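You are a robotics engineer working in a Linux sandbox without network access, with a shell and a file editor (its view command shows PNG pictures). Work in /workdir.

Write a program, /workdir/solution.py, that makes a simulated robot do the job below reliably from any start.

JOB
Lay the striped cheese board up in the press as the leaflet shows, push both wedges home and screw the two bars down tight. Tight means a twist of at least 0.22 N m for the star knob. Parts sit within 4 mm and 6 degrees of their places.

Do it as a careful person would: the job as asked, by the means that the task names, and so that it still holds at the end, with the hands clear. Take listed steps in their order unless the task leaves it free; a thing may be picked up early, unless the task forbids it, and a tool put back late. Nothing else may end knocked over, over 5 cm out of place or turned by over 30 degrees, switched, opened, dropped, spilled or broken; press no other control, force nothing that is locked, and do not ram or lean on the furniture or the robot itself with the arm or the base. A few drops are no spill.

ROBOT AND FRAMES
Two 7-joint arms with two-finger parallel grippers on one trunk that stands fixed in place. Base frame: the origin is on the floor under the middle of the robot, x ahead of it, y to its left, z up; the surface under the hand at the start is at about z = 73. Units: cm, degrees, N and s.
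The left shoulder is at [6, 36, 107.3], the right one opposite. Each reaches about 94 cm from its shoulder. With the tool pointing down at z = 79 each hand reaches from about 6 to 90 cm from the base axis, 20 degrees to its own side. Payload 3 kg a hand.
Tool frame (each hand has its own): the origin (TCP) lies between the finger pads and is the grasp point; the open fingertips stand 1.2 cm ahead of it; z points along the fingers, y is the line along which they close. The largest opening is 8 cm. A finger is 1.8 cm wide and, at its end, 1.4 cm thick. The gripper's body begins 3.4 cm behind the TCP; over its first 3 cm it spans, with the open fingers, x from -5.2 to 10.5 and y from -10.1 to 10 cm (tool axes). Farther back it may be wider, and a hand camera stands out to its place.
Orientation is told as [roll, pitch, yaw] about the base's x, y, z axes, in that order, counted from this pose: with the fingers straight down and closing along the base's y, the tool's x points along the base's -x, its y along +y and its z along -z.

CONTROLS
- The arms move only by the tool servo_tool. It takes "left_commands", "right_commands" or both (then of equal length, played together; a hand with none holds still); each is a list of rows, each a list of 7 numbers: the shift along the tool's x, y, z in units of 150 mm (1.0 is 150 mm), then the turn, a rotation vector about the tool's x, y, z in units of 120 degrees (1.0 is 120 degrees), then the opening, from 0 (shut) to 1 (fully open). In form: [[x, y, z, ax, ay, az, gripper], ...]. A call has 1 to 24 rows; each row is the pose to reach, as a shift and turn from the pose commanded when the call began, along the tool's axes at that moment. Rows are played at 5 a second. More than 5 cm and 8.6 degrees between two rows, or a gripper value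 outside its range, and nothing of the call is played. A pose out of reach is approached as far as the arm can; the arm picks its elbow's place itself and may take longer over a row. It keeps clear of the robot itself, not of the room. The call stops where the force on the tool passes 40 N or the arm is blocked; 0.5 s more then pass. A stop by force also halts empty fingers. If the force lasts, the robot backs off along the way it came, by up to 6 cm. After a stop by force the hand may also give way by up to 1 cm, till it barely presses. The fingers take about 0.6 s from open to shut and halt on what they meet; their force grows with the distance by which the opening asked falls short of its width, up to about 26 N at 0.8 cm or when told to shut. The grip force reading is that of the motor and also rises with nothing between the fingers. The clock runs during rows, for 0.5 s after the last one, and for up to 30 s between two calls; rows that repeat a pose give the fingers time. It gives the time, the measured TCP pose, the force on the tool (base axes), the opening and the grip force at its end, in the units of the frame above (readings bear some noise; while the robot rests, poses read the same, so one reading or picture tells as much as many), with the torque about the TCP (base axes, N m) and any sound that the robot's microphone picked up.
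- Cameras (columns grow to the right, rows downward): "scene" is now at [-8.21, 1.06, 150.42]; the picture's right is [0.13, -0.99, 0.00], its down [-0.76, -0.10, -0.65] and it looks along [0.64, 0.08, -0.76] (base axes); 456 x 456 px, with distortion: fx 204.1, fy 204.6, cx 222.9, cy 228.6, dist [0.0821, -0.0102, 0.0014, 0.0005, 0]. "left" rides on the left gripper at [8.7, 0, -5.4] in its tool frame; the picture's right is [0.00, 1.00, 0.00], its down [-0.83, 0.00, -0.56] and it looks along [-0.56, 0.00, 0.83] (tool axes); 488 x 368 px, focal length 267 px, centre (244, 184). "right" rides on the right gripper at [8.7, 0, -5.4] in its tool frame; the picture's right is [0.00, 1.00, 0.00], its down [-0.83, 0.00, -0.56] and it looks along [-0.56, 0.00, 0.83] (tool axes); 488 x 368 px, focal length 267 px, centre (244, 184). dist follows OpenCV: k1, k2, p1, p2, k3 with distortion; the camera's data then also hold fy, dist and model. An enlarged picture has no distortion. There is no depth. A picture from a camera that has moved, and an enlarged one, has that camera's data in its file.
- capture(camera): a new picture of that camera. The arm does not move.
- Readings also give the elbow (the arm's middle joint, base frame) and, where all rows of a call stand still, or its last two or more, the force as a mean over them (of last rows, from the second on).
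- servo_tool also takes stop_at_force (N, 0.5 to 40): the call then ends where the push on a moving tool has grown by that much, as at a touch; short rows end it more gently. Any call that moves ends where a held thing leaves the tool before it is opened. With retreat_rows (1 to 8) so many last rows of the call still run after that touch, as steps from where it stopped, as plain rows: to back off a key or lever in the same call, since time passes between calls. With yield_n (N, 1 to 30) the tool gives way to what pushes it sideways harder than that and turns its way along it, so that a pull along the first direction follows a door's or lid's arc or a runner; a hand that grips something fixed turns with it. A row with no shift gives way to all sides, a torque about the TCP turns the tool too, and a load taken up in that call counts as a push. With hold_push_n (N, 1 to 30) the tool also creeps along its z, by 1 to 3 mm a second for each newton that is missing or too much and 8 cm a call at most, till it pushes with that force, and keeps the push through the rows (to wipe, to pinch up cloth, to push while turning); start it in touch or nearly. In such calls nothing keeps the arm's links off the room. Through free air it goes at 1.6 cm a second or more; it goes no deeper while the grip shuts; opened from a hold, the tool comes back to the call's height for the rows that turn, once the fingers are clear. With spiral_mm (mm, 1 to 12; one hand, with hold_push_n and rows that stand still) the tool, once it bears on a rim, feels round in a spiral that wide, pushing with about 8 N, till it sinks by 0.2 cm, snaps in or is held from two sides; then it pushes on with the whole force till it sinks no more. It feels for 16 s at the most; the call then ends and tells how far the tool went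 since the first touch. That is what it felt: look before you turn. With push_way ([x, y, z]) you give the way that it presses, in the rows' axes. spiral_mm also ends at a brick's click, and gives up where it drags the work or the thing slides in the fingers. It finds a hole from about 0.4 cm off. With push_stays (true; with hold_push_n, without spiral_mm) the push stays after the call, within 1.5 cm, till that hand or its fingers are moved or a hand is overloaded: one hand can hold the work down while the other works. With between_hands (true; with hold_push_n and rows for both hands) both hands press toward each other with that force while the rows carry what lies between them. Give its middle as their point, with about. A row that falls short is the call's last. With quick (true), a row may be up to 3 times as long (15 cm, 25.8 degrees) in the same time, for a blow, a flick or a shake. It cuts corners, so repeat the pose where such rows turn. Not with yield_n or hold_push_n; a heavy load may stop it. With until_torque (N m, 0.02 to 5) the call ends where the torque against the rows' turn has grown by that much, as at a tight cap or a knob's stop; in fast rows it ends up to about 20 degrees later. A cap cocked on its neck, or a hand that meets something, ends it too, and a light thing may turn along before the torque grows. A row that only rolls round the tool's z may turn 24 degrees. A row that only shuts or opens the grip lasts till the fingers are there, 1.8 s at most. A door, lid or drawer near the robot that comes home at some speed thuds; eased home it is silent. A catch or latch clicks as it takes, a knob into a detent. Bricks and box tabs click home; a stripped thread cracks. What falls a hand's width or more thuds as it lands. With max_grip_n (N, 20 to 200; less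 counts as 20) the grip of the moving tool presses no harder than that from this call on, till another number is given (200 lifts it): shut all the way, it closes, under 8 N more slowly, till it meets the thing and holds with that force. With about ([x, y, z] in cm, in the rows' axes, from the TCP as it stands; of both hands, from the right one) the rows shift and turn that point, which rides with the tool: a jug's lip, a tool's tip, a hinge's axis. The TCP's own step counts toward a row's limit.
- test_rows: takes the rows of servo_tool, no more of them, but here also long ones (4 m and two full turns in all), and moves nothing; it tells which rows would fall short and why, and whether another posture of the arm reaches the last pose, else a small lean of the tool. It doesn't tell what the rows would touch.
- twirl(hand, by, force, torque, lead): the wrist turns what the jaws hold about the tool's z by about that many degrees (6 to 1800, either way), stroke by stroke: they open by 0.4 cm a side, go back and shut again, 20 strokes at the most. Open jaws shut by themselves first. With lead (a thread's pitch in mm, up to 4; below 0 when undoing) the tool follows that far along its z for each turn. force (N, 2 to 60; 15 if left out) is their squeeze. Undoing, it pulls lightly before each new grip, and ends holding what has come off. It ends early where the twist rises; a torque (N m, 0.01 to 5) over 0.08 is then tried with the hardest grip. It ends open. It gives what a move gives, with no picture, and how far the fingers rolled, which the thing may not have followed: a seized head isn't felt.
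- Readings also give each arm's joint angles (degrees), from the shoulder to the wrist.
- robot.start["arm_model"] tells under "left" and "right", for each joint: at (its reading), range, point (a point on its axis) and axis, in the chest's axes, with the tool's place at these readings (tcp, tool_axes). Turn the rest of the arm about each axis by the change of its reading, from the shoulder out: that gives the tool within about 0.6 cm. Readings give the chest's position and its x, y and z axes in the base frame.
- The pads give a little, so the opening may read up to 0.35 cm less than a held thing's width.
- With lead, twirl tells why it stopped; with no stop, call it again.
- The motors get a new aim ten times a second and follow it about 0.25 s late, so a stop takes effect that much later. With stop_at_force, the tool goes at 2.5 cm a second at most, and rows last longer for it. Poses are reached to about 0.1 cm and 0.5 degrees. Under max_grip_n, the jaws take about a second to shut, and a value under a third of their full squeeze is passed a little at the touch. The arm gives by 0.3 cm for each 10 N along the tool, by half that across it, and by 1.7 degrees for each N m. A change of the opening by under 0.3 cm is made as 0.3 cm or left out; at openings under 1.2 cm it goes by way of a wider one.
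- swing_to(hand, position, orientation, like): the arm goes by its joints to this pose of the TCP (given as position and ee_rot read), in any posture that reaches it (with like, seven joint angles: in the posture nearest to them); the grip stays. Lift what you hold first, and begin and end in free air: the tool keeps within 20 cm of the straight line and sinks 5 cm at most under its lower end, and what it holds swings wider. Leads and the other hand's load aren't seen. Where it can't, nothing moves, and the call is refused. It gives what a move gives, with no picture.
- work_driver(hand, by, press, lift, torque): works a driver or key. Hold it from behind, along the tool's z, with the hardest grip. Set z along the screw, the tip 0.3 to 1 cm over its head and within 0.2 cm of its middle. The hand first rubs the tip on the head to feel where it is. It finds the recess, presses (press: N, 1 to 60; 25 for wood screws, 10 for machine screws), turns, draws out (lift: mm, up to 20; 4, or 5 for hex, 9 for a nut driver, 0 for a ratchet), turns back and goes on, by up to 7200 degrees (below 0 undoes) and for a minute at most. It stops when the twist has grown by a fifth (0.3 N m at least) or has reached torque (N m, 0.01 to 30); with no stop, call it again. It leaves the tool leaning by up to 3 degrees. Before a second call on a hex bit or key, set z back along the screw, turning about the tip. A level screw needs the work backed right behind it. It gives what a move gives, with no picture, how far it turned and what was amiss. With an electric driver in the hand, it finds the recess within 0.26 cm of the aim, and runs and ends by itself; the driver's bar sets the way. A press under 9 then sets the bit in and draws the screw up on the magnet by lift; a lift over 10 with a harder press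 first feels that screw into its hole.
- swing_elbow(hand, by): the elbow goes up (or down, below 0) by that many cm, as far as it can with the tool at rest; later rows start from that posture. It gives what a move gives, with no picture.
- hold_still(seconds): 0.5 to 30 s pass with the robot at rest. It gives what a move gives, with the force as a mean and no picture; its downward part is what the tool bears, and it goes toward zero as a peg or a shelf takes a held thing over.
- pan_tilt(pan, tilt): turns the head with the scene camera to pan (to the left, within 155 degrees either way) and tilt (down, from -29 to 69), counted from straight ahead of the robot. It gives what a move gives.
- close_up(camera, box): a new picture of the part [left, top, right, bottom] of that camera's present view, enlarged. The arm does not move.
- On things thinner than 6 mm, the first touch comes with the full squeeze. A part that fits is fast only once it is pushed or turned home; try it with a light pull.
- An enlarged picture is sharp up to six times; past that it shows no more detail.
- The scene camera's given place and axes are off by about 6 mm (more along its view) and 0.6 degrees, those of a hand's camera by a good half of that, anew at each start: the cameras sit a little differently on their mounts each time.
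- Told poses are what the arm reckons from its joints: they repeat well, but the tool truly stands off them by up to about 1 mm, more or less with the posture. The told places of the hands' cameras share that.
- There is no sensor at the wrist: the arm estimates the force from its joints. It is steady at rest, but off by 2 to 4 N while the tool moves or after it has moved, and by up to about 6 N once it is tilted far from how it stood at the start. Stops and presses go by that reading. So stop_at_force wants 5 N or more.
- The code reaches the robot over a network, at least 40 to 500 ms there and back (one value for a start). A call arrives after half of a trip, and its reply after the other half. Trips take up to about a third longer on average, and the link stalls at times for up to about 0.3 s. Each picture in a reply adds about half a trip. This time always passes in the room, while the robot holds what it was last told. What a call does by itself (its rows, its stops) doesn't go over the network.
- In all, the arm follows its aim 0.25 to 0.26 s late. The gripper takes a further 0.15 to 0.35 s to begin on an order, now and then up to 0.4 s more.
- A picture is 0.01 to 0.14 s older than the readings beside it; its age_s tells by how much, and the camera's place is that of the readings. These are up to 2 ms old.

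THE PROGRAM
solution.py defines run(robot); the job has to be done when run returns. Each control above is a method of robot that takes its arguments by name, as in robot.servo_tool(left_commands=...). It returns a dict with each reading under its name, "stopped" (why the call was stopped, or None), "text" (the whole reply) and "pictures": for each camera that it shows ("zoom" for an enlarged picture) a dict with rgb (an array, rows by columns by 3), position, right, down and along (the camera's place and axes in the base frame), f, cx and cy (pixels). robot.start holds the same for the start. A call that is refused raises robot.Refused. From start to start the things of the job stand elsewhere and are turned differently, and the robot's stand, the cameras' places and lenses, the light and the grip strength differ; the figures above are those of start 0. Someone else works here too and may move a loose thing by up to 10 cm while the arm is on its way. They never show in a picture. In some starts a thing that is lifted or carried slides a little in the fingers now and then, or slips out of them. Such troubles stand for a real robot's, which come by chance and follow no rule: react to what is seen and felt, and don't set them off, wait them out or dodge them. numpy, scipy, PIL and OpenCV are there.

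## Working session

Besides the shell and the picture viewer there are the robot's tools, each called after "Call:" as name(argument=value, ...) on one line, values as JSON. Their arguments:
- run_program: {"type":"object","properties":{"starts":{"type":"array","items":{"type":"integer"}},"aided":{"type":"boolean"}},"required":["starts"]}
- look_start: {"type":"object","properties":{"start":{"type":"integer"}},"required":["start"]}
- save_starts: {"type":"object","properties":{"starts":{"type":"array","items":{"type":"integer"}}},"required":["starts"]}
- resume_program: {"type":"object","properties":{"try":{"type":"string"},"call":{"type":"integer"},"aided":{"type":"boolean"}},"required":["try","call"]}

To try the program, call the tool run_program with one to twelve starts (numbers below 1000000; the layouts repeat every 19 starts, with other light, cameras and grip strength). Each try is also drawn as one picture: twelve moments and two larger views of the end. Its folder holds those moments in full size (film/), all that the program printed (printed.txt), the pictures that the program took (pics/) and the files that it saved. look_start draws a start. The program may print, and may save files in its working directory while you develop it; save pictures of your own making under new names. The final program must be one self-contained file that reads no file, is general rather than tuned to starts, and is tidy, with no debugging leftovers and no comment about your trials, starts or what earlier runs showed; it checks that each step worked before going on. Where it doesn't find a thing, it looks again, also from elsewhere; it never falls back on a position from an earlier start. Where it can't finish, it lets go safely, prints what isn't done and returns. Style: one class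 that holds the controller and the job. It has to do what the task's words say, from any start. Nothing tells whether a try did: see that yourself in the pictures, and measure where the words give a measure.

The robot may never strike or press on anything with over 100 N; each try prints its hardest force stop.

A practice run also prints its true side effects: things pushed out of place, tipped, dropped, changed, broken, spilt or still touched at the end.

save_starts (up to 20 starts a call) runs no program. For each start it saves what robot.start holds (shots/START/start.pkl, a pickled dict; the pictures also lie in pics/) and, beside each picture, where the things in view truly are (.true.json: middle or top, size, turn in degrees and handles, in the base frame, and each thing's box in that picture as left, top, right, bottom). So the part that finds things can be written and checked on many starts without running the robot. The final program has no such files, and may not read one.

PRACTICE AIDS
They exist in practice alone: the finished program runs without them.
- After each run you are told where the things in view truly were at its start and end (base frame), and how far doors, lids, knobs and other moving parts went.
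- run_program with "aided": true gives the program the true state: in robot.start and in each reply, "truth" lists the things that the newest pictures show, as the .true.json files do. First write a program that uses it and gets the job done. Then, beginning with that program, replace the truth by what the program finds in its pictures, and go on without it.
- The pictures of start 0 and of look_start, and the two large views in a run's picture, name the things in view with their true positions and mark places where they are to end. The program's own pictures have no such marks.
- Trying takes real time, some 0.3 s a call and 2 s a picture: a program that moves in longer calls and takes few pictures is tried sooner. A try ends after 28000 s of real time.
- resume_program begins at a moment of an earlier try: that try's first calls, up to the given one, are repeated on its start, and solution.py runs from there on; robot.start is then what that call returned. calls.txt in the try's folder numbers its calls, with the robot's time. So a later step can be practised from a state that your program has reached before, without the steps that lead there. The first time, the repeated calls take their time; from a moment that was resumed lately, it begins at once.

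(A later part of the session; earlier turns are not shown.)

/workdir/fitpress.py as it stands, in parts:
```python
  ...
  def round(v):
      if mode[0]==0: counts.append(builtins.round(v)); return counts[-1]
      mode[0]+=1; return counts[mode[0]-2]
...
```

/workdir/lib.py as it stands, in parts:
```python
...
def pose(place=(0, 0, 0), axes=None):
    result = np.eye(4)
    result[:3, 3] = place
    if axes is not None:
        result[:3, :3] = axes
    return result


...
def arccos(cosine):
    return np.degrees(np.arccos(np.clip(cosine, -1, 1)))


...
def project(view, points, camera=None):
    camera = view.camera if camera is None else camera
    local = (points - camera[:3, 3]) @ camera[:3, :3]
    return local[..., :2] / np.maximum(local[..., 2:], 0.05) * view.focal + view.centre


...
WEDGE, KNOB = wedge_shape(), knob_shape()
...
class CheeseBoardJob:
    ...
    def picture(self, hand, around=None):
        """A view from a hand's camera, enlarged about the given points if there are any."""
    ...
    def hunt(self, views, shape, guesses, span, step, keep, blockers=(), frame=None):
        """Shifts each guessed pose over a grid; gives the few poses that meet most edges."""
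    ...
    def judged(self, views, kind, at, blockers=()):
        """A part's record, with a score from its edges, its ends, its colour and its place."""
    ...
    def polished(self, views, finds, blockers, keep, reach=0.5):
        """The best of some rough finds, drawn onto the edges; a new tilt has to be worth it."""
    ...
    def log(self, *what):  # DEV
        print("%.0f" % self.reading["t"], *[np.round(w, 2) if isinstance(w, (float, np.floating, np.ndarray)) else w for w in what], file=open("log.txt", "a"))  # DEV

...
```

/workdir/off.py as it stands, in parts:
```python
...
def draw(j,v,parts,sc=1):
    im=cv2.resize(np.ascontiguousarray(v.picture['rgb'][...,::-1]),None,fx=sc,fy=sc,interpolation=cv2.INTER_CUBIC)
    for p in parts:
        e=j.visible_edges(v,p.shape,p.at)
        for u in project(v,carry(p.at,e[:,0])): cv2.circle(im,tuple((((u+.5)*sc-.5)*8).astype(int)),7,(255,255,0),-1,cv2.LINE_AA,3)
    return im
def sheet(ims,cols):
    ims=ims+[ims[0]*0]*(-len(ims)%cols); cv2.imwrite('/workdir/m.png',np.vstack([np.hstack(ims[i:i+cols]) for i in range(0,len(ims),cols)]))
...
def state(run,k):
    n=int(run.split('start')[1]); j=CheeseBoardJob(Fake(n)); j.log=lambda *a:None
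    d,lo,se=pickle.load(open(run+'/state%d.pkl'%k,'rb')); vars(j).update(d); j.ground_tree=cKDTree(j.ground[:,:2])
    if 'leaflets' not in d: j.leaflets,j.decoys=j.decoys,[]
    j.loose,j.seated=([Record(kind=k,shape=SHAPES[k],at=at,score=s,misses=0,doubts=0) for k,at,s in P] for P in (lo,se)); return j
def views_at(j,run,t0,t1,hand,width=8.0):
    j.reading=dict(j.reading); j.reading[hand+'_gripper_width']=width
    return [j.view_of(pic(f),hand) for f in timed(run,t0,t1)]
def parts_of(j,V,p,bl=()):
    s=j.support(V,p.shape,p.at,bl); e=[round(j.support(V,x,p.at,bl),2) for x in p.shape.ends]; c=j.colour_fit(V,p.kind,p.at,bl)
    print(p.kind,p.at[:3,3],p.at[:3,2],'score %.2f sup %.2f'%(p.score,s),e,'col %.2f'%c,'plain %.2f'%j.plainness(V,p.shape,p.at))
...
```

```bash
cd /workdir && cat > t81.py <<'E'
import glob,re
import numpy as np
from scipy.spatial.transform import Rotation as R
for f in sorted(glob.glob('runs/0[23]*/log.txt')):
    if f<'runs/022': continue
    L=[l for l in open(f) if not l.startswith('   call')]; kind=None
    for i,l in enumerate(L):
        w=l.split()
        if len(w)>2 and w[1]=='inspected': kind=w[2]; v=[np.array(x.split(),float) for x in re.findall(r'\[([^\]]*)\]',l)[:3]]
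        if len(w)>2 and w[1]=='drag' and kind in('knob','wedge'): print(f[5:-8],w[0],kind,v[0],'tilt %.0f'%np.degrees(np.arccos(min(v[2][2],1))),'DRAG',' '.join(w[3:9])[:34])
        if 'last look' in l and kind in('knob','wedge'):
            cost=float(l.split('cost')[1].split()[0]); rot=eval(re.search(r'rot (\[[^\]]*\])',l).group(1)); M=R.from_euler('xyz',rot,degrees=True).as_matrix()
            if cost>9: print(f[5:-8],w[0],kind,v[0],'tilt %.0f'%np.degrees(np.arccos(min(v[2][2],1))),'cost',cost,'cant %.0f lean %.0f'%(np.degrees(np.arcsin(M[2,1])),np.degrees(np.arccos(M[2,2]))),re.sub(' +',' ',l.split('grip')[1].strip()),'|',' '.join(L[i+1].split()[1:4]),'|',' '.join(L[i+2].split()[1:4]))
E
python3 t81.py | sed 's/  */ /g'
```

```text
022_start1 356 knob [ 73.16 -38.51 75.33] tilt 0 cost 17.91 cant -0 lean 12 [ 0.05 -0. 0.69] | closed 3.47 3.56 | load 3.47 [0.47
022_start1 459 knob [92.47 43.43 75.37] tilt 0 cost 20.39 cant -0 lean 35 [-0.35 -0. 1.34] | closed 3.43 3.56 | load 3.43 [0.15
022_start1 547 knob [91.59 31.33 75.38] tilt 0 DRAG [-0.71 0.71 0. ] 2.61 8.0
022_start1 595 knob [90.98 32.34 75.61] tilt 52 DRAG [-0.71 0.71 0. ] 1.33 8.0
022_start1 662 knob [88.33 35.36 75.45] tilt 180 cost 59.36 cant 9 lean 16 [-0.16 -0. 0.45] | TROUBLE the fingers | joints [-9. 66.
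022_start1 693 knob [88.35 35.37 75.46] tilt 180 cost 51.09 cant 8 lean 33 [-0.69 -0. 1.22] | closed 0.0 3.56 | TROUBLE the fingers
022_start1 730 knob [88.57 34.19 75.45] tilt 180 cost 62.65 cant 7 lean 8 [0.64 0. 0.38] | TROUBLE the fingers | joints [-7. 70.
022_start1 744 knob [88.58 34.19 75.39] tilt 180 DRAG [-0.87 0.5 0. ] 0.22 8.0
022_start1 808 knob [83.93 36.83 75.43] tilt 180 cost 58.0 cant 10 lean 10 [0.29 0. 0.34] | TROUBLE the fingers | joints [ 3.
022_start1 842 knob [83.93 36.85 75.44] tilt 180 cost 61.81 cant 2 lean 20 [ 0.21 -0. 0.17] | closed 3.47 3.56 | load 3.47 [0.64
022_start1 902 knob [35.91 -8.08 74.18] tilt 180 cost 38.64 cant 0 lean 24 [-0.19 0. 0.43] | TROUBLE the knob | straighten right [-16.8,
022_start1 936 knob [35.89 -8.11 74.17] tilt 180 cost 39.94 cant 0 lean 44 [0.16 0. 0.9 ] | closed 3.43 3.56 | load 3.43 [0.74
022_start1 977 knob [ 51.78 -19.37 75.6 ] tilt 50 cost 18.76 cant -0 lean 12 [-0.19 -0. 0.62] | closed 3.47 3.56 | load 3.47 [0.58
022_start11 199 knob [86.72 35.01 75.29] tilt 0 cost 12.9 cant 0 lean 12 [0.05 0. 0.69] | closed 3.49 3.56 | load 3.49 [0.51
022_start11 312 knob [91.82 41.51 75.33] tilt 0 cost 15.15 cant -0 lean 35 [-0.13 -0. 0.66] | closed 3.49 3.56 | load 3.49 [0.45
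022_start11 435 knob [ 72.27 -39.59 75.15] tilt 28 cost 29.54 cant -13 lean 14 [ 0.18 -0. 1.77] | closed 3.47 3.56 | load 3.47 [0.34
022_start11 535 knob [94.15 32.92 75.24] tilt 0 DRAG [-0.71 0.71 0. ] 3.09 0
022_start11 576 knob [93.26 33.57 75.47] tilt 49 DRAG [-0.71 0.71 0. ] 0.78 8.0
022_start11 625 knob [89.65 36.49 75.39] tilt 180 cost 46.27 cant 0 lean 35 [-0.13 0. 0.88] | closed 3.44 3.56 | load 3.44 [0.45
022_start11 669 knob [42.41 3.92 74.77] tilt 89 cost 18.67 cant -13 lean 52 [-0.19 -0. 0.62] | closed 3.49 3.56 | load 3.49 [0.6
022_start5 230 knob [91.83 40.7 75.29] tilt 0 cost 15.17 cant -0 lean 35 [-0.13 -0. 0.66] | closed 3.49 3.56 | load 3.49 [0.48
022_start5 348 knob [ 69.83 -37.31 75.39] tilt 0 cost 15.33 cant 0 lean 12 [-0.05 0. 0.69] | closed 3.49 3.56 | load 3.49 [0.64
022_start5 462 knob [91.4 47.61 75.33] tilt 0 cost 19.7 cant -0 lean 35 [-0.35 0. 1.34] | closed 3.46 3.56 | load 3.46 [0.27
022_start5 562 knob [94.32 32.92 75.28] tilt 0 DRAG [-0.87 0.5 0. ] 3.28 0
022_start5 600 knob [93.18 33.28 75.56] tilt 52 DRAG [-0.87 0.5 0. ] 1.23 8.0
022_start5 650 knob [89.97 34.9 75.35] tilt 180 cost 40.78 cant 0 lean 35 [-0.13 -0. 0.88] | closed 3.46 3.56 | load 3.46 [0.6
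022_start5 704 knob [41.81 -0.1 74.88] tilt 90 cost 19.35 cant -0 lean 52 [-0.19 0. 0.62] | TROUBLE the knob | joints [ -0.
022_start5 724 knob [41.82 -0.08 74.89] tilt 90 cost 19.69 cant 0 lean 52 [-0.33 0. 0.9 ] | closed 3.49 3.56 | load 3.49 [0.62
022_start9 420 knob [93.04 42.36 75.55] tilt 0 cost 17.47 cant 0 lean 35 [-0.23 0. 0.98] | closed 3.47 3.56 | load 3.47 [0.42
022_start9 536 knob [94.03 36.2 75.55] tilt 0 cost 28.99 cant 5 lean 51 [-0.48 -0. 1.22] | closed 3.47 3.56 | load 3.47 [0.29
023_start0 1039 wedge [84.36 -3.15 78.1 ] tilt 139 DRAG [-0.87 0.5 0. ] 5.95 0
023_start10 883 wedge [ 91.92 -35.9 76.54] tilt 0 cost 9.19 cant -16 lean 29 [0.55 0. 1.5 ] | closed 3.6 3.6 | load 3.6 [0.69
023_start10 1560 knob [91.75 27.74 75.42] tilt 0 cost 20.42 cant -0 lean 35 [0.23 0. 0.98] | closed 3.44 3.56 | load 3.44 [0.54
023_start12 836 wedge [ 93.29 -27.15 76.42] tilt 0 cost 13.91 cant 16 lean 30 [0.55 0. 1.5 ] | closed 3.6 3.6 | load 3.6 [0.29
023_start12 1027 knob [84.17 32.09 75.35] tilt 0 cost 13.67 cant 0 lean 24 [0.09 0. 0.68] | closed 3.5 3.56 | load 3.5 [0.71
023_start12 1219 knob [90.88 37.38 75.23] tilt 0 cost 16.58 cant -0 lean 24 [0.09 0. 0.68] | TROUBLE the knob | joints [-12. 74.
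023_start12 1234 knob [86.86 32.3 75.32] tilt 0 cost 19.58 cant 0 lean 24 [0.16 0. 1.01] | closed 3.46 3.56 | load 3.46 [0.62
023_start12 1452 knob [91.67 46.11 75.27] tilt 0 cost 17.37 cant 0 lean 35 [-0.13 -0. 0.66] | closed 3.46 3.56 | load 3.46 [0.13
023_start12 1719 knob [ 66.71 -39.6 75.35] tilt 0 cost 20.42 cant -0 lean 35 [ 0.23 -0. 0.98] | TROUBLE the fingers | straighten right [46.7,
023_start12 1761 knob [ 66.73 -39.57 75.35] tilt 0 cost 21.74 cant 11 lean 22 [ 0.17 -0. 0.9 ] | TROUBLE the fingers | joints [-16. -30.
023_start12 1791 knob [ 66.71 -39.57 75.3 ] tilt 0 cost 22.07 cant -1 lean 32 [ 0.04 -0. 1.34] | TROUBLE the fingers | joints [-16. -30.
023_start12 1804 knob [ 66.71 -39.58 75.34] tilt 0 DRAG [-0.5 0.87 0. ] 0.94 8.0
023_start12 1866 knob [ 66.13 -38.58 75.56] tilt 51 cost 23.42 cant -6 lean 19 [-0.1 -0. 0.74] | closed 3.5 3.97 | load 3.5 [0.62
023_start13 1134 knob [ 53.65 -35.58 75.39] tilt 0 cost 10.01 cant -0 lean 0 [0. 0. 0.7] | closed 3.49 3.56 | load 3.49 [0.68
023_start13 1339 knob [88.21 39.57 75.33] tilt 0 cost 13.82 cant -0 lean 24 [0.09 0. 0.68] | closed 3.49 3.56 | load 3.49 [0.53
023_start13 1776 knob [92.44 30.57 75.33] tilt 0 cost 17.66 cant 0 lean 35 [-0.13 -0. 0.66] | closed 3.49 3.56 | load 3.49 [0.16
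023_start14 994 wedge [ 92.46 -21.87 76.57] tilt 0 cost 27.32 cant -15 lean 42 [0.77 0. 1.38] | closed 3.78 3.6 | load 3.58 [0.47
023_start14 1369 knob [88.57 38.61 75.34] tilt 0 cost 12.63 cant 0 lean 24 [0.09 0. 0.68] | closed 3.49 3.56 | load 3.49 [0.62
023_start14 1588 knob [84.29 32.21 75.35] tilt 0 cost 15.07 cant 0 lean 24 [0.16 0. 1.01] | closed 3.49 3.56 | load 3.49 [0.68
023_start14 1794 knob [91.08 47.52 75.3 ] tilt 0 cost 17.53 cant 0 lean 35 [-0.13 -0. 0.66] | closed 3.49 3.56 | load 3.49 [0.13
023_start15 966 wedge [ 84.55 -41.8 76.46] tilt 0 cost 9.77 cant 0 lean 24 [0.55 0. 1.5 ] | closed 4.58 3.6 | load 4.58 [0.77
023_start15 1094 wedge [ 58.5 -19.92 76.01] tilt 90 cost 17.06 cant -0 lean 52 [-0.67 0. 0.79] | closed 2.9 3.1 | load 2.9 [0.55
023_start15 1398 knob [88.97 39.98 75.41] tilt 0 cost 13.4 cant 0 lean 24 [-0.09 0. 0.68] | closed 3.49 3.56 | load 3.49 [0.68
023_start15 1602 knob [ 69.21 -42.05 75.32] tilt 0 cost 13.99 cant -0 lean 24 [ 0.09 -0. 0.68] | closed 3.49 3.56 | load 3.49 [0.62
023_start15 1823 knob [93.97 32.9 75.4 ] tilt 0 cost 24.24 cant -0 lean 35 [-0.23 0. 0.98] | TROUBLE the knob | joints [-12. 77.
023_start15 1852 knob [93.96 32.88 75.39] tilt 0 cost 24.7 cant 3 lean 48 [-0.45 0. 1.32] | closed 3.49 3.56 | load 3.49 [
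023_start15 2063 knob [ 84.66 -66.15 76.51] tilt 51 cost 35.45 cant -25 lean 32 [-0.26 -0. 0.22] | TROUBLE the knob | joints [-10. -30.
023_start15 2084 knob [ 84.73 -66.15 76.49] tilt 51 cost 36.53 cant 20 lean 25 [ 0.2 -0. 0.45] | TROUBLE the right | joints [-10. -31.
023_start15 2106 knob [ 85.54 -65.71 76.6 ] tilt 51 cost 38.83 cant -1 lean 38 [0.6 0. 0.61] | TROUBLE the fingers | joints [-10. -31.
023_start15 2117 knob [ 86.77 -65.69 76.63] tilt 51 DRAG [-0.97 -0.26 0. ] -0.12 8.0
023_start15 2269 knob [ 87.24 -66.01 76.12] tilt 51 cost 42.95 cant -0 lean 37 [-0.04 -0. 0.42] | TROUBLE the knob | joints [-10. -31.
023_start15 2284 knob [ 87.21 -65.96 76.22] tilt 48 cost 36.24 cant -4 lean 31 [0.32 0. 1.33] | TROUBLE the fingers | joints [-10. -31.
023_start15 2306 knob [ 88.15 -65.74 75.71] tilt 48 cost 45.57 cant 6 lean 41 [-0.46 0. 1.37] | TROUBLE the knob | joints [-10. -31.
023_start15 2312 knob [ 87.95 -65.83 75.89] tilt 48 DRAG [-1. 0. 0.] 0.12 8.0 (np.float64(9
023_start15 2375 knob [ 88.12 -65.27 76.7 ] tilt 46 cost 46.08 cant 1 lean 47 [ 0.52 -0. 0.49] | TROUBLE the knob | joints [-10. -31.
023_start15 2393 knob [ 88.3 -65.23 76.62] tilt 46 cost 39.76 cant -2 lean 41 [-0.47 -0. 0.68] | TROUBLE the right | joints [-10. -31.
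023_start15 2415 knob [ 88.61 -65.85 76.53] tilt 46 cost 47.23 cant 0 lean 40 [-0.43 -0. 1.06] | TROUBLE the right | joints [-10. -31.
023_start15 2426 knob [ 88.28 -65.9 76.93] tilt 46 DRAG [-1. 0. 0.] 0.12 8.0 (np.float64(9
023_start15 2468 knob [ 88.17 -66.87 76.51] tilt 48 cost 36.29 cant -10 lean 33 [-0.13 0. 1.45] | TROUBLE the knob | joints [-10. -31.
023_start15 2490 knob [ 88.28 -66.97 76.37] tilt 48 cost 38.55 cant -12 lean 52 [-0.29 -0. 1.35] | TROUBLE the fingers | straighten right [-45.6,
023_start15 2522 knob [ 88.11 -66.9 76.59] tilt 48 cost 37.74 cant -2 lean 37 [-0.16 0. 0.97] | TROUBLE the fingers | joints [-10. -31.
023_start15 2534 knob [ 87.74 -67.14 76.9 ] tilt 48 DRAG [-0.97 0.26 0. ] 0.1 8.0
023_start15 2578 knob [ 88.39 -66.31 76.61] tilt 51 cost 45.02 cant -4 lean 38 [ 0.4 -0. 0.75] | TROUBLE the knob | joints [-10. -31.
023_start15 2584 knob [ 88.86 -66.28 76.13] tilt 51 DRAG [-1. 0. 0.] 0.5 8.0 (np.float64(96
023_start15 2626 knob [ 88.04 -66.94 76.67] tilt 47 cost 33.33 cant 5 lean 47 [0. 0. 0.71] | TROUBLE the knob | joints [-10. -31.
023_start15 2644 knob [ 88.27 -66.9 76.44] tilt 47 cost 36.64 cant 5 lean 47 [0. 0. 1.06] | TROUBLE the knob | joints [-11. -31.
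023_start15 2662 knob [ 88.38 -66.92 76.3 ] tilt 47 cost 38.73 cant 5 lean 47 [0. 0. 1.46] | TROUBLE the fingers | joints [-10. -31.
023_start15 2674 knob [ 88.29 -66.88 76.44] tilt 47 DRAG [-1. 0. 0.] 0.1 8.0 (np.float64(96
023_start15 2717 knob [ 88.53 -66.16 76.53] tilt 48 cost 43.3 cant 2 lean 39 [-0.06 -0. 0.43] | TROUBLE the knob | joints [-10. -31.
023_start15 2733 knob [ 88.4 -65.91 76.81] tilt 47 cost 38.57 cant -6 lean 35 [ 0.01 -0. 0.8 ] | TROUBLE the right | joints [-10. -31.
023_start2 1159 wedge [ 78.66 -52.95 74.29] tilt 81 cost 35.73 cant 0 lean 1 [0. 0. 0.87] | closed 4.61 4.6 | load 4.61 [0.11
023_start2 1193 wedge [ 62.35 -27.37 75.46] tilt 82 cost 15.93 cant 0 lean 44 [-0.47 0. 0.64] | closed 3.58 3.6 | load 3.58 [0.6
023_start2 1888 knob [89.73 40.21 75.39] tilt 0 cost 15.13 cant -0 lean 35 [-0.13 -0. 0.66] | closed 3.46 3.56 | load 3.46 [0.64
023_start6 914 wedge [ 61.78 -29.39 75.47] tilt 82 cost 15.91 cant -0 lean 27 [0.34 0. 0.76] | closed 3.59 3.6 | load 3.59 [0.72
024_start0 874 wedge [ 84.26 -39.81 76.26] tilt 28 cost 25.23 cant 1 lean 30 [1.06 0. 1.1 ] | closed 3.06 3.1 | load 3.06 [0.3
024_start0 1069 knob [ 59.28 -35.95 75.35] tilt 0 cost 10.2 cant 0 lean 0 [-0. 0. 0.7] | closed 3.5 3.56 | load 3.5 [0.61
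024_start0 1268 knob [84.3 32.28 75.36] tilt 0 cost 15.07 cant 0 lean 24 [0.16 0. 1.01] | closed 3.5 3.56 | load 3.5 [0.67
024_start0 1483 knob [87.59 50.31 75.34] tilt 0 cost 16.72 cant 0 lean 24 [-0.16 -0. 1.01] | closed 3.48 3.56 | load 3.48 [0.21
024_start0 1674 knob [92.4 41. 75.31] tilt 0 cost 20.39 cant -0 lean 24 [0.16 0. 1.01] | closed 3.48 3.56 | load 3.48 [0.53
024_start1 1001 wedge [ 94.43 -26.08 76.5 ] tilt 0 cost 22.5 cant 0 lean 40 [0.82 0. 1.73] | TROUBLE the wedge | joints [ -8.
024_start1 1014 wedge [ 94.4 -26.08 76.52] tilt 0 cost 21.73 cant 1 lean 43 [0.68 0. 1.94] | closed 3.04 3.1 | load 3.04 [0.27
024_start1 1108 wedge [63.21 -3.96 80.52] tilt 87 cost 16.77 cant -0 lean 49 [-0.47 0. 0.64] | closed 3.59 3.6 | load 3.59 [0.68
024_start1 1212 wedge [ 68.26 -13.38 75.92] tilt 90 cost 20.5 cant 0 lean 35 [0.49 0. 0.97] | closed 2.89 3.1 | load 2.89 [0.57
024_start1 1564 knob [ 73.19 -38.54 75.32] tilt 0 cost 19.05 cant 0 lean 24 [-0.09 -0. 0.68] | closed 3.47 3.56 | load 3.47 [0.38
024_start1 1767 knob [92.49 43.47 75.23] tilt 0 cost 18.83 cant -0 lean 35 [-0.23 0. 0.98] | closed 3.47 3.56 | load 3.47 [0.21
024_start1 1967 knob [91.54 31.33 75.31] tilt 0 cost 32.46 cant 16 lean 36 [0.48 0. 1.75] | closed 3.47 3.56 | load 3.47 [0.27
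024_start15 1122 wedge [ 84.54 -41.79 76.43] tilt 0 cost 9.77 cant 0 lean 24 [0.55 0. 1.5 ] | closed 4.58 3.6 | load 4.58 [0.77
024_start15 1370 knob [ 69.2 -42.11 75.22] tilt 0 cost 13.99 cant 0 lean 24 [ 0.09 -0. 0.68] | closed 3.49 3.56 | load 3.49 [0.66
024_start15 1589 knob [88.98 39.98 75.36] tilt 0 cost 14.55 cant -0 lean 24 [-0.16 0. 1.01] | closed 3.49 3.56 | load 3.49 [0.71
024_start15 1813 knob [93.99 32.89 75.34] tilt 0 cost 24.92 cant 0 lean 44 [-0.42 0. 1.28] | closed 3.46 3.56 | load 3.46 [0.21
024_start15 2019 knob [89.68 25.9 75.39] tilt 0 cost 23.19 cant 1 lean 33 [0. 0. 1.22] | closed 3.49 3.56 | load 3.49 [0.6
024_start3 1150 knob [86.58 43.28 75.42] tilt 0 cost 11.51 cant 0 lean 12 [0.05 0. 0.69] | closed 3.48 3.56 | load 3.48 [0.49
024_start3 1364 knob [ 69.21 -42.39 75.43] tilt 0 cost 13.95 cant -0 lean 24 [ 0.09 -0. 0.68] | closed 3.48 3.56 | load 3.48 [0.55
024_start3 1575 knob [89.86 31.79 75.44] tilt 0 cost 16.26 cant 0 lean 24 [0.09 0. 0.68] | closed 3.48 3.56 | load 3.48 [0.64
024_start3 1783 knob [93.73 40.39 75.43] tilt 0 cost 20.06 cant 0 lean 43 [-0.28 0. 0.94] | closed 3.45 3.56 | load 3.45 [0.53
024_start4 1016 wedge [ 92.61 -29.82 76.41] tilt 0 cost 24.62 cant 2 lean 46 [0.65 0. 2.05] | closed 3.55 3.6 | load 3.55 [0.64
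024_start4 1391 knob [ 69.6 -47.12 75.3 ] tilt 0 cost 13.98 cant -0 lean 24 [ 0.09 -0. 0.68] | closed 3.49 3.56 | load 3.49 [0.66
024_start4 1588 knob [90.57 29.88 75.37] tilt 0 cost 13.73 cant -0 lean 24 [0.09 0. 0.68] | closed 3.49 3.56 | load 3.49 [0.57
024_start4 1786 knob [91.28 38.78 75.38] tilt 0 cost 16.42 cant 0 lean 44 [-0.16 0. 0.64] | TROUBLE the knob | joints [-1. 67.
024_start4 1806 knob [91.28 38.81 75.36] tilt 0 cost 17.81 cant 0 lean 35 [-0.13 -0. 0.66] | closed 3.49 3.56 | load 3.49 [0.22
024_start5 862 wedge [ 85.37 -37.02 76.53] tilt 0 cost 12.55 cant 0 lean 12 [0.28 0. 1.59] | closed 3.1 3.1 | load 3.1 [0.8
024_start5 975 wedge [69.62 -2.51 79.19] tilt 90 cost 22.04 cant 0 lean 24 [0.4 0. 1.54] | TROUBLE the wedge | joints [11. 47.
024_start5 1001 wedge [69.55 -2.94 80.27] tilt 47 cost 18.12 cant -0 lean 9 [0.47 0. 0.64] | closed 3.55 3.6 | TROUBLE the wedge
024_start5 1037 wedge [69.5 -2.91 80.42] tilt 47 cost 16.21 cant 0 lean 9 [0.47 0. 0.64] | closed 3.58 3.6 | TROUBLE the wedge
024_start5 1063 wedge [69.49 -2.89 80.59] tilt 47 DRAG [-0. -1. 0.] -0.49 0 (np.float64(-
024_start5 1095 wedge [69.46 -3.43 80.81] tilt 30 cost 10.38 cant 0 lean 30 [0. 0. 1.62] | closed 3.58 3.6 | TROUBLE the wedge
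024_start5 1122 wedge [69.41 -3.47 80.84] tilt 30 cost 12.11 cant 0 lean 18 [0.28 0. 1.59] | closed 3.58 3.6 | TROUBLE the wedge
024_start5 1149 wedge [69.4 -3.52 80.85] tilt 30 cost 11.27 cant 0 lean 30 [0. 0. 1.62] | closed 3.58 3.6 | TROUBLE the wedge
024_start5 1170 wedge [69.43 -3.49 80.82] tilt 30 DRAG [-0. -1. 0.] -0.49 0 (np.float64(0
024_start5 1246 wedge [ 73.12 -15.46 75.79] tilt 90 cost 22.88 cant 0 lean 24 [0.24 0. 0.82] | closed 3.58 3.6 | load 3.58 [0.73
024_start5 1293 wedge [ 59.91 -22.05 75.73] tilt 90 cost 20.43 cant -0 lean 35 [0.34 0. 0.76] | closed 3.58 3.6 | load 3.58 [0.73
024_start5 1637 wedge [ 93.76 -26.02 76.5 ] tilt 0 cost 22.22 cant -6 lean 37 [0.95 0. 1.25] | closed 3.58 3.6 | load 3.58 [0.6
024_start5 1804 wedge [ 61.48 -24.23 75.73] tilt 90 cost 15.72 cant -0 lean 52 [-0.47 0. 0.64] | closed 3.58 3.6 | load 3.58 [0.67
< truncated lines 124-137 >
...4 ] | closed 3.45 3.56 | load 3.45 [0.55
024_start8 1560 knob [41.32 -3.22 74.38] tilt 51 cost 18.9 cant -12 lean 17 [ 0.19 -0. 0.62] | closed 3.5 3.56 | load 3.5 [0.51
024_start8 1769 knob [94.4 36.97 75.38] tilt 0 cost 31.24 cant 6 lean 53 [-0.67 0. 0.66] | closed 3.52 3.56 | load 3.52 [
028_start11 859 wedge [ 87.38 -36.2 76.47] tilt 0 cost 12.86 cant 0 lean 24 [0.55 0. 1.5 ] | closed 3.08 3.1 | load 3.08 [0.74
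028_start11 1063 knob [86.72 35.04 75.29] tilt 0 cost 12.65 cant -0 lean 24 [0.09 0. 0.68] | closed 3.49 3.56 | load 3.49 [0.69
028_start11 1266 knob [91.82 41.52 75.27] tilt 0 cost 15.15 cant 0 lean 35 [-0.13 -0. 0.66] | closed 3.47 3.56 | load 3.47 [0.46
028_start11 1488 knob [ 72.26 -39.62 75.08] tilt 28 cost 30.32 cant 14 lean 20 [-0.58 0. 1.67] | closed 3.47 3.56 | load 3.47 [0.61
028_start11 1676 knob [94.1 32.94 75.28] tilt 0 DRAG [-0.71 0.71 0. ] 3.07 0
028_start11 1709 knob [93.27 33.61 75.42] tilt 50 DRAG [-0.71 0.71 0. ] 1.34 0
028_start11 1752 knob [89.37 35.75 75.26] tilt 180 cost 42.69 cant 3 lean 22 [-0.76 0. 0.68] | TROUBLE the fingers | joints [-8. 70.
028_start11 1773 knob [89.33 35.73 75.29] tilt 180 cost 46.02 cant 0 lean 24 [-0.19 0. 0.43] | closed 3.47 3.56 | load 3.47 [0.6
028_start11 1811 knob [42.37 0.67 74.3 ] tilt 51 cost 18.03 cant -0 lean 5 [-0.29 -0. 0.17] | closed 3.57 3.97 | load 3.57 [0.46
028_start16 1443 knob [89.42 44.8 75.23] tilt 0 cost 13.72 cant -0 lean 24 [0.09 0. 0.68] | closed 3.51 3.56 | load 3.51 [0.66
028_start16 1649 knob [88.68 31.6 75.3 ] tilt 0 cost 21.97 cant -0 lean 35 [ 0.23 -0. 0.98] | closed 3.47 3.56 | load 3.47 [0.65
028_start17 1014 knob [ 60.77 -32.35 75.35] tilt 0 cost 11.13 cant -0 lean 0 [-0. 0. 0.7] | closed 3.48 3.56 | load 3.48 [0.65
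028_start17 1212 knob [84.81 49.38 75.35] tilt 0 cost 12.91 cant -0 lean 12 [0.08 0. 1.04] | closed 3.46 3.56 | load 3.46 [0.53
028_start17 1422 knob [90.3 44.39 75.38] tilt 0 cost 17.47 cant -0 lean 24 [0.16 0. 1.01] | closed 3.46 3.56 | load 3.46 [0.56
028_start17 1626 knob [91. 52.8 75.37] tilt 0 cost 23.48 cant 2 lean 48 [-0.66 -0. 1.57] | closed 3.42 3.56 | load 3.42 [0.26
028_start18 948 wedge [ 93.84 -25.65 76.57] tilt 0 cost 32.12 cant 0 lean 52 [1.52 0. 2.03] | closed 3.54 3.6 | load 3.54 [0.35
028_start18 1136 knob [ 60.49 -42.05 75.36] tilt 0 cost 10.29 cant 0 lean 0 [-0. -0. 0.7] | closed 3.5 3.56 | load 3.5 [0.56
028_start18 1333 knob [93.03 37.77 75.25] tilt 0 cost 15.94 cant 0 lean 35 [-0.13 -0. 0.66] | closed 3.47 3.56 | load 3.47 [0.51
028_start18 1528 knob [87.75 26.58 75.24] tilt 0 cost 17.57 cant 0 lean 35 [0.23 0. 0.98] | closed 3.5 3.56 | load 3.5 [0.63
028_start18 1721 knob [94.25 31.57 75.24] tilt 0 cost 27.21 cant -0 lean 39 [0.12 0. 1.87] | closed 3.43 3.56 | load 3.43 [0.55
028_start5 888 wedge [ 85.34 -37.02 76.55] tilt 0 cost 12.55 cant 0 lean 12 [0.28 0. 1.59] | closed 3.07 3.1 | load 3.07 [0.79
028_start5 999 wedge [ 93.77 -26.02 76.47] tilt 0 cost 22.36 cant -0 lean 35 [0.77 0. 1.38] | closed 4.54 3.6 | load 4.54 [0.69
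028_start5 1220 knob [ 69.82 -37.3 75.33] tilt 0 cost 13.96 cant -0 lean 24 [ 0.09 -0. 0.68] | closed 3.49 3.56 | load 3.49 [0.6
028_start5 1433 knob [91.82 40.72 75.28] tilt 0 cost 15.17 cant -0 lean 35 [-0.13 -0. 0.66] | closed 3.49 3.56 | load 3.49 [0.47
028_start5 1648 knob [91.4 47.62 75.26] tilt 0 cost 17.36 cant 0 lean 35 [-0.13 -0. 0.66] | closed 3.49 3.56 | load 3.49 [0.25
028_start5 1838 knob [94.32 32.93 75.23] tilt 0 DRAG [-0.87 0.5 0. ] 3.11 0
028_start5 1870 knob [93.68 34. 75.31] tilt 45 DRAG [-0.97 0.26 0. ] 1.14 0
028_start5 1916 knob [88.93 35.19 75.98] tilt 89 cost 21.87 cant -0 lean 35 [-0.14 -0. 0.44] | closed 3.49 3.97 | load 3.49 [0.36
028_start6 1320 knob [90.7 36.55 75.32] tilt 0 cost 15.12 cant 0 lean 24 [0.16 0. 1.01] | closed 3.47 3.56 | load 3.47 [0.69
028_start6 1522 knob [90.78 28.05 75.34] tilt 0 cost 23.48 cant 4 lean 30 [-0.28 -0. 1.14] | closed 3.47 3.56 | load 3.47 [0.48
028_start9 1511 knob [93.12 42.37 75.39] tilt 0 cost 17.7 cant -0 lean 35 [-0.23 0. 0.98] | closed 3.47 3.56 | load 3.47 [0.44
028_start9 1710 knob [94.09 36.18 75.42] tilt 0 cost 35.56 cant 16 lean 42 [-0.51 0. 1.68] | closed 3.5 3.56 | load 3.5 [0.3
029_start13 1248 knob [ 53.66 -35.6 75.37] tilt 0 cost 10.01 cant 0 lean 0 [0. 0. 0.7] | closed 3.49 3.56 | load 3.49 [0.72
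029_start13 1451 knob [88.2 39.57 75.31] tilt 0 cost 13.82 cant 0 lean 24 [0.09 0. 0.68] | closed 3.49 3.56 | load 3.49 [0.55
029_start13 1663 knob [92.43 30.59 75.25] tilt 0 cost 17.66 cant 0 lean 35 [-0.13 -0. 0.66] | closed 3.49 3.56 | load 3.49 [0.18
029_start13 1860 knob [89.44 23.6 75.26] tilt 0 cost 19.07 cant -0 lean 35 [ 0.23 -0. 0.98] | closed 3.46 3.56 | load 3.46 [0.61
029_start29 972 wedge [ 91.92 -35.8 76.44] tilt 0 cost 9.24 cant -16 lean 29 [0.55 0. 1.5 ] | closed 3.6 3.6 | load 3.6 [0.8
029_start29 1637 knob [91.75 27.8 75.33] tilt 0 cost 20.62 cant 2 lean 35 [ 0.08 -0. 1.35] | closed 3.5 3.56 | load 3.5 [0.57
029_start31 865 wedge [ 93.38 -27.17 76.56] tilt 0 cost 15.82 cant 15 lean 32 [0.55 0. 1.5 ] | TROUBLE the wedge | joints [-19. -30.
029_start31 876 wedge [ 93.37 -27.16 76.56] tilt 0 cost 18.28 cant 15 lean 32 [0.55 0. 1.5 ] | closed 3.74 3.6 | load 3.6 [0.3
029_start31 1057 knob [84.32 32.14 75.25] tilt 0 cost 16.67 cant 0 lean 24 [0.25 0. 1.4 ] | closed 3.46 3.56 | load 3.46 [0.66
029_start31 1254 knob [91.82 46.14 75.26] tilt 0 cost 16.5 cant -0 lean 44 [-0.16 0. 0.64] | TROUBLE the fingers | joints [-19. 72.
029_start31 1278 knob [91.82 46.16 75.27] tilt 0 cost 17.73 cant 0 lean 44 [-0.16 0. 0.64] | TROUBLE the fingers | joints [-18. 71.
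029_start31 1305 knob [91.8 46.16 75.3 ] tilt 0 cost 17.36 cant 0 lean 44 [-0.16 0. 0.64] | TROUBLE the fingers | joints [-16. 75.
029_start31 1320 knob [91.83 46.17 75.26] tilt 0 DRAG [-0.71 -0.71 0. ] -0.05 0
029_start31 1385 knob [88. 42.34 75.27] tilt 0 cost 14.45 cant -0 lean 12 [0.05 0. 0.69] | closed 3.46 3.56 | load 3.46 [0.46
029_start31 1615 knob [91.05 37.43 75.22] tilt 0 cost 19.47 cant 0 lean 24 [0.25 0. 1.4 ] | closed 3.5 3.56 | load 3.5 [0.49
029_start31 1822 knob [ 66.83 -39.62 75.4 ] tilt 0 cost 19.63 cant -0 lean 35 [ 0.23 -0. 0.98] | closed 3.5 3.56 | load 3.5 [0.61
029_start38 934 wedge [ 84.24 -39.85 76.21] tilt 27 cost 25.28 cant 7 lean 22 [0.94 0. 1.24] | closed 3.08 3.1 | load 3.08 [0.42
029_start38 1136 knob [ 59.28 -35.98 75.29] tilt 0 cost 10.2 cant 0 lean 0 [-0. 0. 0.7] | closed 3.48 3.56 | load 3.48 [0.58
029_start38 1336 knob [84.26 32.23 75.3 ] tilt 0 cost 15.07 cant 0 lean 24 [0.16 0. 1.01] | closed 3.48 3.56 | load 3.48 [0.7
029_start38 1548 knob [87.56 50.23 75.29] tilt 0 cost 15.38 cant 0 lean 24 [-0.09 -0. 0.68] | closed 3.48 3.56 | load 3.48 [0.16
029_start38 1744 knob [92.34 40.94 75.34] tilt 0 cost 17.41 cant 0 lean 35 [-0.13 -0. 0.66] | closed 3.48 3.56 | load 3.48 [0.18
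029_start40 955 wedge [ 78.61 -53.06 74.2 ] tilt 81 cost 36.51 cant -7 lean 8 [0.3 0. 1.41] | closed 4.56 4.6 | load 4.56 [0.66
029_start40 990 wedge [ 62.01 -29.94 75.39] tilt 81 cost 16.94 cant 0 lean 43 [-0.47 0. 0.64] | closed 3.6 3.6 | TROUBLE the wedge
029_start40 1018 wedge [ 62.27 -29.94 75.39] tilt 81 cost 17.86 cant 0 lean 26 [0.34 0. 0.76] | closed 3.6 3.6 | load 3.6 [0.72
029_start40 1369 knob [82.97 39.18 75.41] tilt 0 cost 11.09 cant -0 lean 0 [-0. -0. 0.7] | closed 3.5 3.56 | load 3.5 [0.59
029_start40 1564 knob [ 69.08 -46.8 75.35] tilt 0 cost 13.9 cant -0 lean 24 [0.09 0. 0.68] | closed 3.5 3.56 | load 3.5 [0.66
029_start40 1766 knob [89.77 40.1 75.39] tilt 0 cost 15.22 cant 0 lean 35 [-0.13 -0. 0.66] | closed 3.5 3.56 | load 3.5 [0.62
029_start51 1112 knob [ 53.68 -35.59 75.38] tilt 0 cost 10.01 cant 0 lean 0 [0. 0. 0.7] | closed 3.5 3.56 | load 3.5 [0.72
029_start51 1306 knob [88.23 39.58 75.4 ] tilt 0 cost 15.22 cant -0 lean 24 [0.16 0. 1.01] | closed 3.46 3.56 | load 3.46 [0.6
029_start51 1508 knob [92.48 30.58 75.35] tilt 0 cost 19.78 cant -0 lean 35 [0.35 0. 1.34] | closed 3.46 3.56 | load 3.46 [0.6
029_start51 1707 knob [89.41 23.59 75.46] tilt 0 cost 21.22 cant 0 lean 35 [ 0.48 -0. 1.75] | closed 3.43 3.56 | load 3.43 [0.57
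029_start52 952 wedge [ 92.48 -21.81 76.51] tilt 0 cost 28.43 cant -15 lean 42 [0.77 0. 1.38] | closed 3.59 3.6 | load 3.59 [0.41
029_start52 988 wedge [ 59.95 -18.02 75.38] tilt 81 cost 16.92 cant 0 lean 35 [-0.42 0. 0.7 ] | closed 3.59 3.6 | load 3.59 [0.68
029_start52 1358 knob [88.55 38.7 75.15] tilt 0 cost 12.63 cant -0 lean 24 [0.09 0. 0.68] | closed 3.49 3.56 | load 3.49 [0.72
029_start52 1570 knob [84.28 32.28 75.12] tilt 0 cost 13.67 cant 0 lean 24 [0.09 0. 0.68] | closed 3.51 3.56 | load 3.51 [0.78
029_start52 1766 knob [91.07 47.57 75.1 ] tilt 0 cost 17.66 cant -0 lean 44 [-0.16 0. 0.64] | closed 3.51 3.56 | load 3.51 [0.19
029_start53 979 wedge [ 84.47 -41.8 76.58] tilt 0 cost 9.77 cant 0 lean 24 [0.55 0. 1.5 ] | closed 4.6 3.6 | load 4.6 [0.78
029_start53 1268 knob [ 69.14 -42.07 75.42] tilt 0 cost 15.39 cant 0 lean 24 [ 0.16 -0. 1.01] | closed 3.48 3.56 | load 3.48 [0.65
029_start53 1523 knob [89. 40.08 75.37] tilt 0 cost 14.62 cant 0 lean 24 [-0.16 0. 1.01] | closed 3.48 3.56 | load 3.48 [0.73
029_start53 1739 knob [94.06 32.97 75.32] tilt 0 cost 23.31 cant -0 lean 44 [-0.16 0. 0.64] | closed 3.48 3.56 | load 3.48 [0.13
029_start53 1943 knob [89.78 25.97 75.31] tilt 0 cost 28.41 cant -0 lean 35 [0.35 0. 1.34] | closed 3.48 3.56 | load 3.48 [0.61
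032_start101 1508 knob [90.7 36.64 75.38] tilt 0 cost 15.12 cant -0 lean 24 [0.16 0. 1.01] | closed 3.47 3.56 | load 3.47 [0.57]
032_start101 1721 knob [90.82 28.13 75.39] tilt 0 cost 24.12 cant 16 lean 30 [ 0.16 -0. 1.01] | closed 3.51 3.56 | load 3.51 [0.31]
032_start103 1092 knob [ 66.11 -36.08 75.39] tilt 0 cost 12.57 cant 0 lean 12 [0.05 0. 0.69] | closed 3.5 3.56 | load 3.5 [0.61]
032_start103 1298 knob [84.31 32.36 75.44] tilt 0 cost 15.07 cant 0 lean 24 [0.16 0. 1.01] | closed 3.46 3.56 | load 3.46 [0.73]
032_start103 1522 knob [91.22 44.09 75.36] tilt 0 cost 17.38 cant 0 lean 35 [-0.13 -0. 0.66] | closed 3.46 3.56 | load 3.46 [0.13]
032_start103 1750 knob [94.45 37.06 75.35] tilt 0 cost 35.63 cant 14 lean 52 [-0.85 0. 1.22] | closed 3.5 3.56 | load 3.5 [0.12]
032_start104 1370 knob [93.06 42.61 75.4 ] tilt 0 cost 16.67 cant -0 lean 35 [-0.13 -0. 0.66] | closed 3.46 3.56 | load 3.46 [0.55]
032_start104 1567 knob [94.06 36.42 75.39] tilt 0 cost 31.03 cant 16 lean 40 [0.48 0. 1.75] | closed 1.2 3.56 | TROUBLE the knob
032_start104 1590 knob [94.44 36.74 75.72] tilt 53 DRAG [-0.26 0.97 0. ] 0.26 8.0
032_start104 1656 knob [91.75 38.58 75.65] tilt 51 cost 36.73 cant 11 lean 25 [-0.69 -0. 0.88] | closed 3.51 3.97 | load 3.51 [0.32]
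032_start104 1705 knob [ 60.04 -14.1 75.54] tilt 51 cost 23.66 cant 18 lean 18 [-0.29 0. 0.95] | closed 3.44 3.56 | load 3.44 [0.62]
032_start107 914 wedge [ 93.47 -27.18 76.55] tilt 0 cost 16.04 cant 15 lean 32 [0.55 0. 1.5 ] | TROUBLE the wedge | joints [ -5.
032_start107 928 wedge [ 93.43 -27.18 76.58] tilt 0 cost 16.44 cant 16 lean 32 [0.55 0. 1.5 ] | closed 3.6 3.6 | load 3.6 [0.64]
032_start107 1098 knob [84.3 32.28 75.48] tilt 0 cost 13.67 cant -0 lean 24 [ 0.09 -0. 0.68] | closed 3.48 3.56 | load 3.48 [0.64]
032_start107 1294 knob [ 66.85 -39.61 75.44] tilt 0 cost 16.96 cant 0 lean 24 [ 0.09 -0. 0.68] | TROUBLE the knob | straighten right [44.0,
032_start107 1316 knob [ 66.85 -39.63 75.41] tilt 0 cost 18.41 cant -0 lean 35 [ 0.23 -0. 0.98] | closed 4.16 3.56 | TROUBLE the knob
032_start107 1357 knob [ 67.03 -39.18 75.42] tilt 0 cost 20.34 cant -0 lean 44 [-0.16 0. 0.64] | TROUBLE the fingers | joints [ -8.
032_start107 1370 knob [ 67.06 -39.2 75.42] tilt 0 DRAG [0. 1. 0.] 0.86 8.0 (np.float64(14
032_start107 1454 knob [ 67.06 -34.61 75.64] tilt 51 cost 17.47 cant -0 lean 12 [-0.33 -0. 0.21] | closed 3.56 3.97 | load 3.56 [0.39]
032_start107 1664 knob [91.01 37.56 75.44] tilt 0 cost 18.92 cant 0 lean 35 [0.48 0. 1.75] | closed 3.44 3.56 | load 3.44 [0.59]
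032_start107 1860 knob [91.82 46.24 75.45] tilt 0 cost 22.04 cant 0 lean 35 [-0.23 0. 0.98] | closed 3.44 3.56 | load 3.44 [0.1]
032_start109 932 wedge [ 92.52 -21.84 76.52] tilt 0 cost 28.42 cant -15 lean 41 [0.77 0. 1.38] | TROUBLE the wedge | joints [-26. -30.
032_start109 947 wedge [ 92.56 -21.86 76.5 ] tilt 0 cost 29.6 cant -15 lean 41 [0.77 0. 1.38] | closed 3.59 3.6 | load 3.59 [0.58]
032_start109 1320 knob [84.31 32.12 75.49] tilt 0 cost 13.67 cant 0 lean 25 [ 0.09 -0. 0.68] | closed 3.48 3.56 | load 3.48 [0.68]
032_start109 1537 knob [88.63 38.51 75.46] tilt 0 cost 14.03 cant 0 lean 24 [0.16 0. 1.01] | closed 3.48 3.56 | load 3.48 [0.63]
032_start109 1742 knob [91.13 47.4 75.47] tilt 0 cost 16.52 cant 0 lean 35 [-0.23 0. 0.98] | closed 3.48 3.56 | load 3.48 [0.49]
032_start110 902 wedge [ 61.84 -25.51 75.41] tilt 82 cost 15.93 cant -0 lean 27 [0.34 0. 0.76] | closed 3.6 3.6 | load 3.6 [0.69]
032_start110 998 wedge [ 84.36 -41.91 76.52] tilt 0 cost 9.77 cant 0 lean 24 [0.55 0. 1.5 ] | closed 4.6 3.6 | load 4.6 [0.75]
032_start110 1303 knob [89.01 40. 75.38] tilt 0 cost 13.34 cant -0 lean 24 [-0.09 0. 0.68] | closed 3.5 3.56 | load 3.5 [0.77]
032_start110 1503 knob [ 69. -42.18 75.34] tilt 0 cost 13.99 cant 0 lean 24 [ 0.09 -0. 0.68] | closed 3.5 3.56 | load 3.5 [0.62]
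032_start110 1712 knob [89.73 25.87 75.32] tilt 0 cost 23.7 cant -0 lean 35 [0.35 0. 1.34] | closed 3.48 3.56 | load 3.48 [0.58]
032_start110 1915 knob [94.01 32.89 75.35] tilt 0 cost 22.42 cant 4 lean 35 [0.22 0. 1.33] | closed 3.5 3.56 | load 3.5 [0.58]
032_start96 1044 wedge [ 94.36 -26.17 76.5 ] tilt 0 cost 20.97 cant -0 lean 52 [-1.06 0. 1.1 ] | closed 3.1 3.1 | load 3.1 [0.56]
032_start96 1128 wedge [ 68.07 -16.56 75.41] tilt 82 cost 18.63 cant 0 lean 16 [0.24 0. 0.82] | closed 3.6 3.6 | load 3.6 [0.77]
032_start96 1526 knob [ 73.12 -38.56 75.3 ] tilt 0 cost 16.21 cant 0 lean 44 [-0.16 0. 0.64] | closed 3.46 3.56 | load 3.46 [0.75]
032_start96 1741 knob [92.37 43.39 75.24] tilt 0 cost 17.57 cant 0 lean 35 [-0.13 -0. 0.66] | closed 3.46 3.56 | load 3.46 [0.2]
032_start96 1954 knob [91.48 31.27 75.24] tilt 0 cost 32.41 cant 16 lean 36 [0.48 0. 1.75] | closed 1.22 3.56 | TROUBLE the knob
032_start98 1045 knob [86.41 43.21 75.33] tilt 0 cost 11.51 cant 0 lean 12 [0.05 0. 0.69] | closed 3.5 3.56 | load 3.5 [0.56]
032_start98 1245 knob [ 69.02 -42.43 75.25] tilt 0 cost 13.95 cant -0 lean 24 [ 0.09 -0. 0.68] | closed 3.5 3.56 | load 3.5 [0.58]
032_start98 1442 knob [89.74 31.71 75.28] tilt 0 cost 16.28 cant 0 lean 24 [0.16 0. 1.01] | closed 3.5 3.56 | load 3.5 [0.76]
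032_start98 1640 knob [93.6 40.3 75.33] tilt 0 cost 19.97 cant -0 lean 44 [-0.42 0. 1.28] | TROUBLE the knob | joints [-3. 74.
032_start98 1661 knob [93.6 40.3 75.33] tilt 0 cost 21.8 cant 0 lean 52 [-0.48 0. 1.22] | closed 3.47 3.56 | load 3.47 [0.49]
032_start98 1701 knob [44.3 2.29 74.34] tilt 52 cost 19.27 cant 11 lean 16 [-0.63 0. 0.91] | closed 3.54 3.97 | load 3.54 [0.54]
```

```bash
cd /workdir; cat > t82.py <<'E'
import glob,re
n=0
for f in sorted(glob.glob('runs/0[23]*/log.txt')):
    if f<'runs/022': continue
    n+=1
    L=[l for l in open(f) if not l.startswith('   call')]; out=[]
    for i,l in enumerate(L):
        w=l.split()
        if len(w)>2 and w[1]=='inspected': p=[round(float(x)) for x in re.findall(r'\[([^\]]*)\]',l)[0].split()[:2]]
        if len(w)>2 and w[1]=='closed': t=int(w[0])
        if 'slipped out' in l and 'TROUBLE' in l:
            k=w[3]; q=None
            for m in L[i:]:
                if 'inspected '+k in m: q=[round(float(x)) for x in re.findall(r'\[([^\]]*)\]',m)[0].split()]
                if 'last look' in m or ' drag ' in m: break
            out.append('%s+%d %s>%s'%(k,int(w[0])-t,p,q))
    if out: print(f[5:-8],'; '.join(out).replace(', ',','))
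print(n)
E
python3 t82.py
```

```text
023_start14 orange+2 [68,42]>[68,42,75]
023_start2 cream+2 [68,37]>[68,37,75]
024_start1 wedge+13 [62,-20]>[68,-13,76]
024_start8 knob+12 [84,32]>[91,44,75]
028_start18 cream+2 [76,34]>[76,34,75]
029_start40 orange+2 [68,32]>[68,32,75]
029_start53 red+2 [69,28]>[69,28,75]
032_start96 brown+4 [69,38]>[69,-25,75]; wedge+14 [94,-26]>[68,-17,75]; knob+3 [91,31]>[103,35,74]
48
```

```bash
cd /workdir && cat > t83.py <<'E'
from off import *
run='runs/032_start96'; j=state(run,18)
V=views_at(j,run,2200,2223.5,'left')[-2:]
G=[pose((92.3,28.5,75.5),a) for a in Rotation.random(3000,random_state=1).as_matrix()]
G=j.hunt(V,KNOB,G,(.9,.9,.45),.15,25)
F=[j.polished(V,[j.judged(V,'knob',g)],(),1) for g in G]; F.sort(key=lambda p:-p.score)
for p in F[:4]: parts_of(j,V,p)
ims=[]
for v in V:
    u=project(v,F[0].at[None,:3,3])[0].astype(int)
    for im in (cv2.resize(np.ascontiguousarray(v.picture['rgb'][...,::-1]),None,fx=2,fy=2),draw(j,v,F[:1],2)):
        ims.append(np.uint8(255*(im[2*u[1]-170:2*u[1]+170,2*u[0]-200:2*u[0]+200]/255)**.6))
sheet(ims,4)
E
python3 t83.py
```

```text
knob [92.12 28.67 75.67] [ 0.73 -0.29  0.62] score 0.51 sup 0.52 [] col 0.96 plain 1.00
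knob [92.14 28.7  75.68] [ 0.72 -0.28  0.63] score 0.50 sup 0.51 [] col 0.96 plain 1.00
knob [92.16 28.75 75.66] [ 0.73 -0.28  0.62] score 0.50 sup 0.51 [] col 0.96 plain 1.00
knob [92.15 28.68 75.64] [ 0.73 -0.28  0.62] score 0.49 sup 0.50 [] col 0.96 plain 1.00
```

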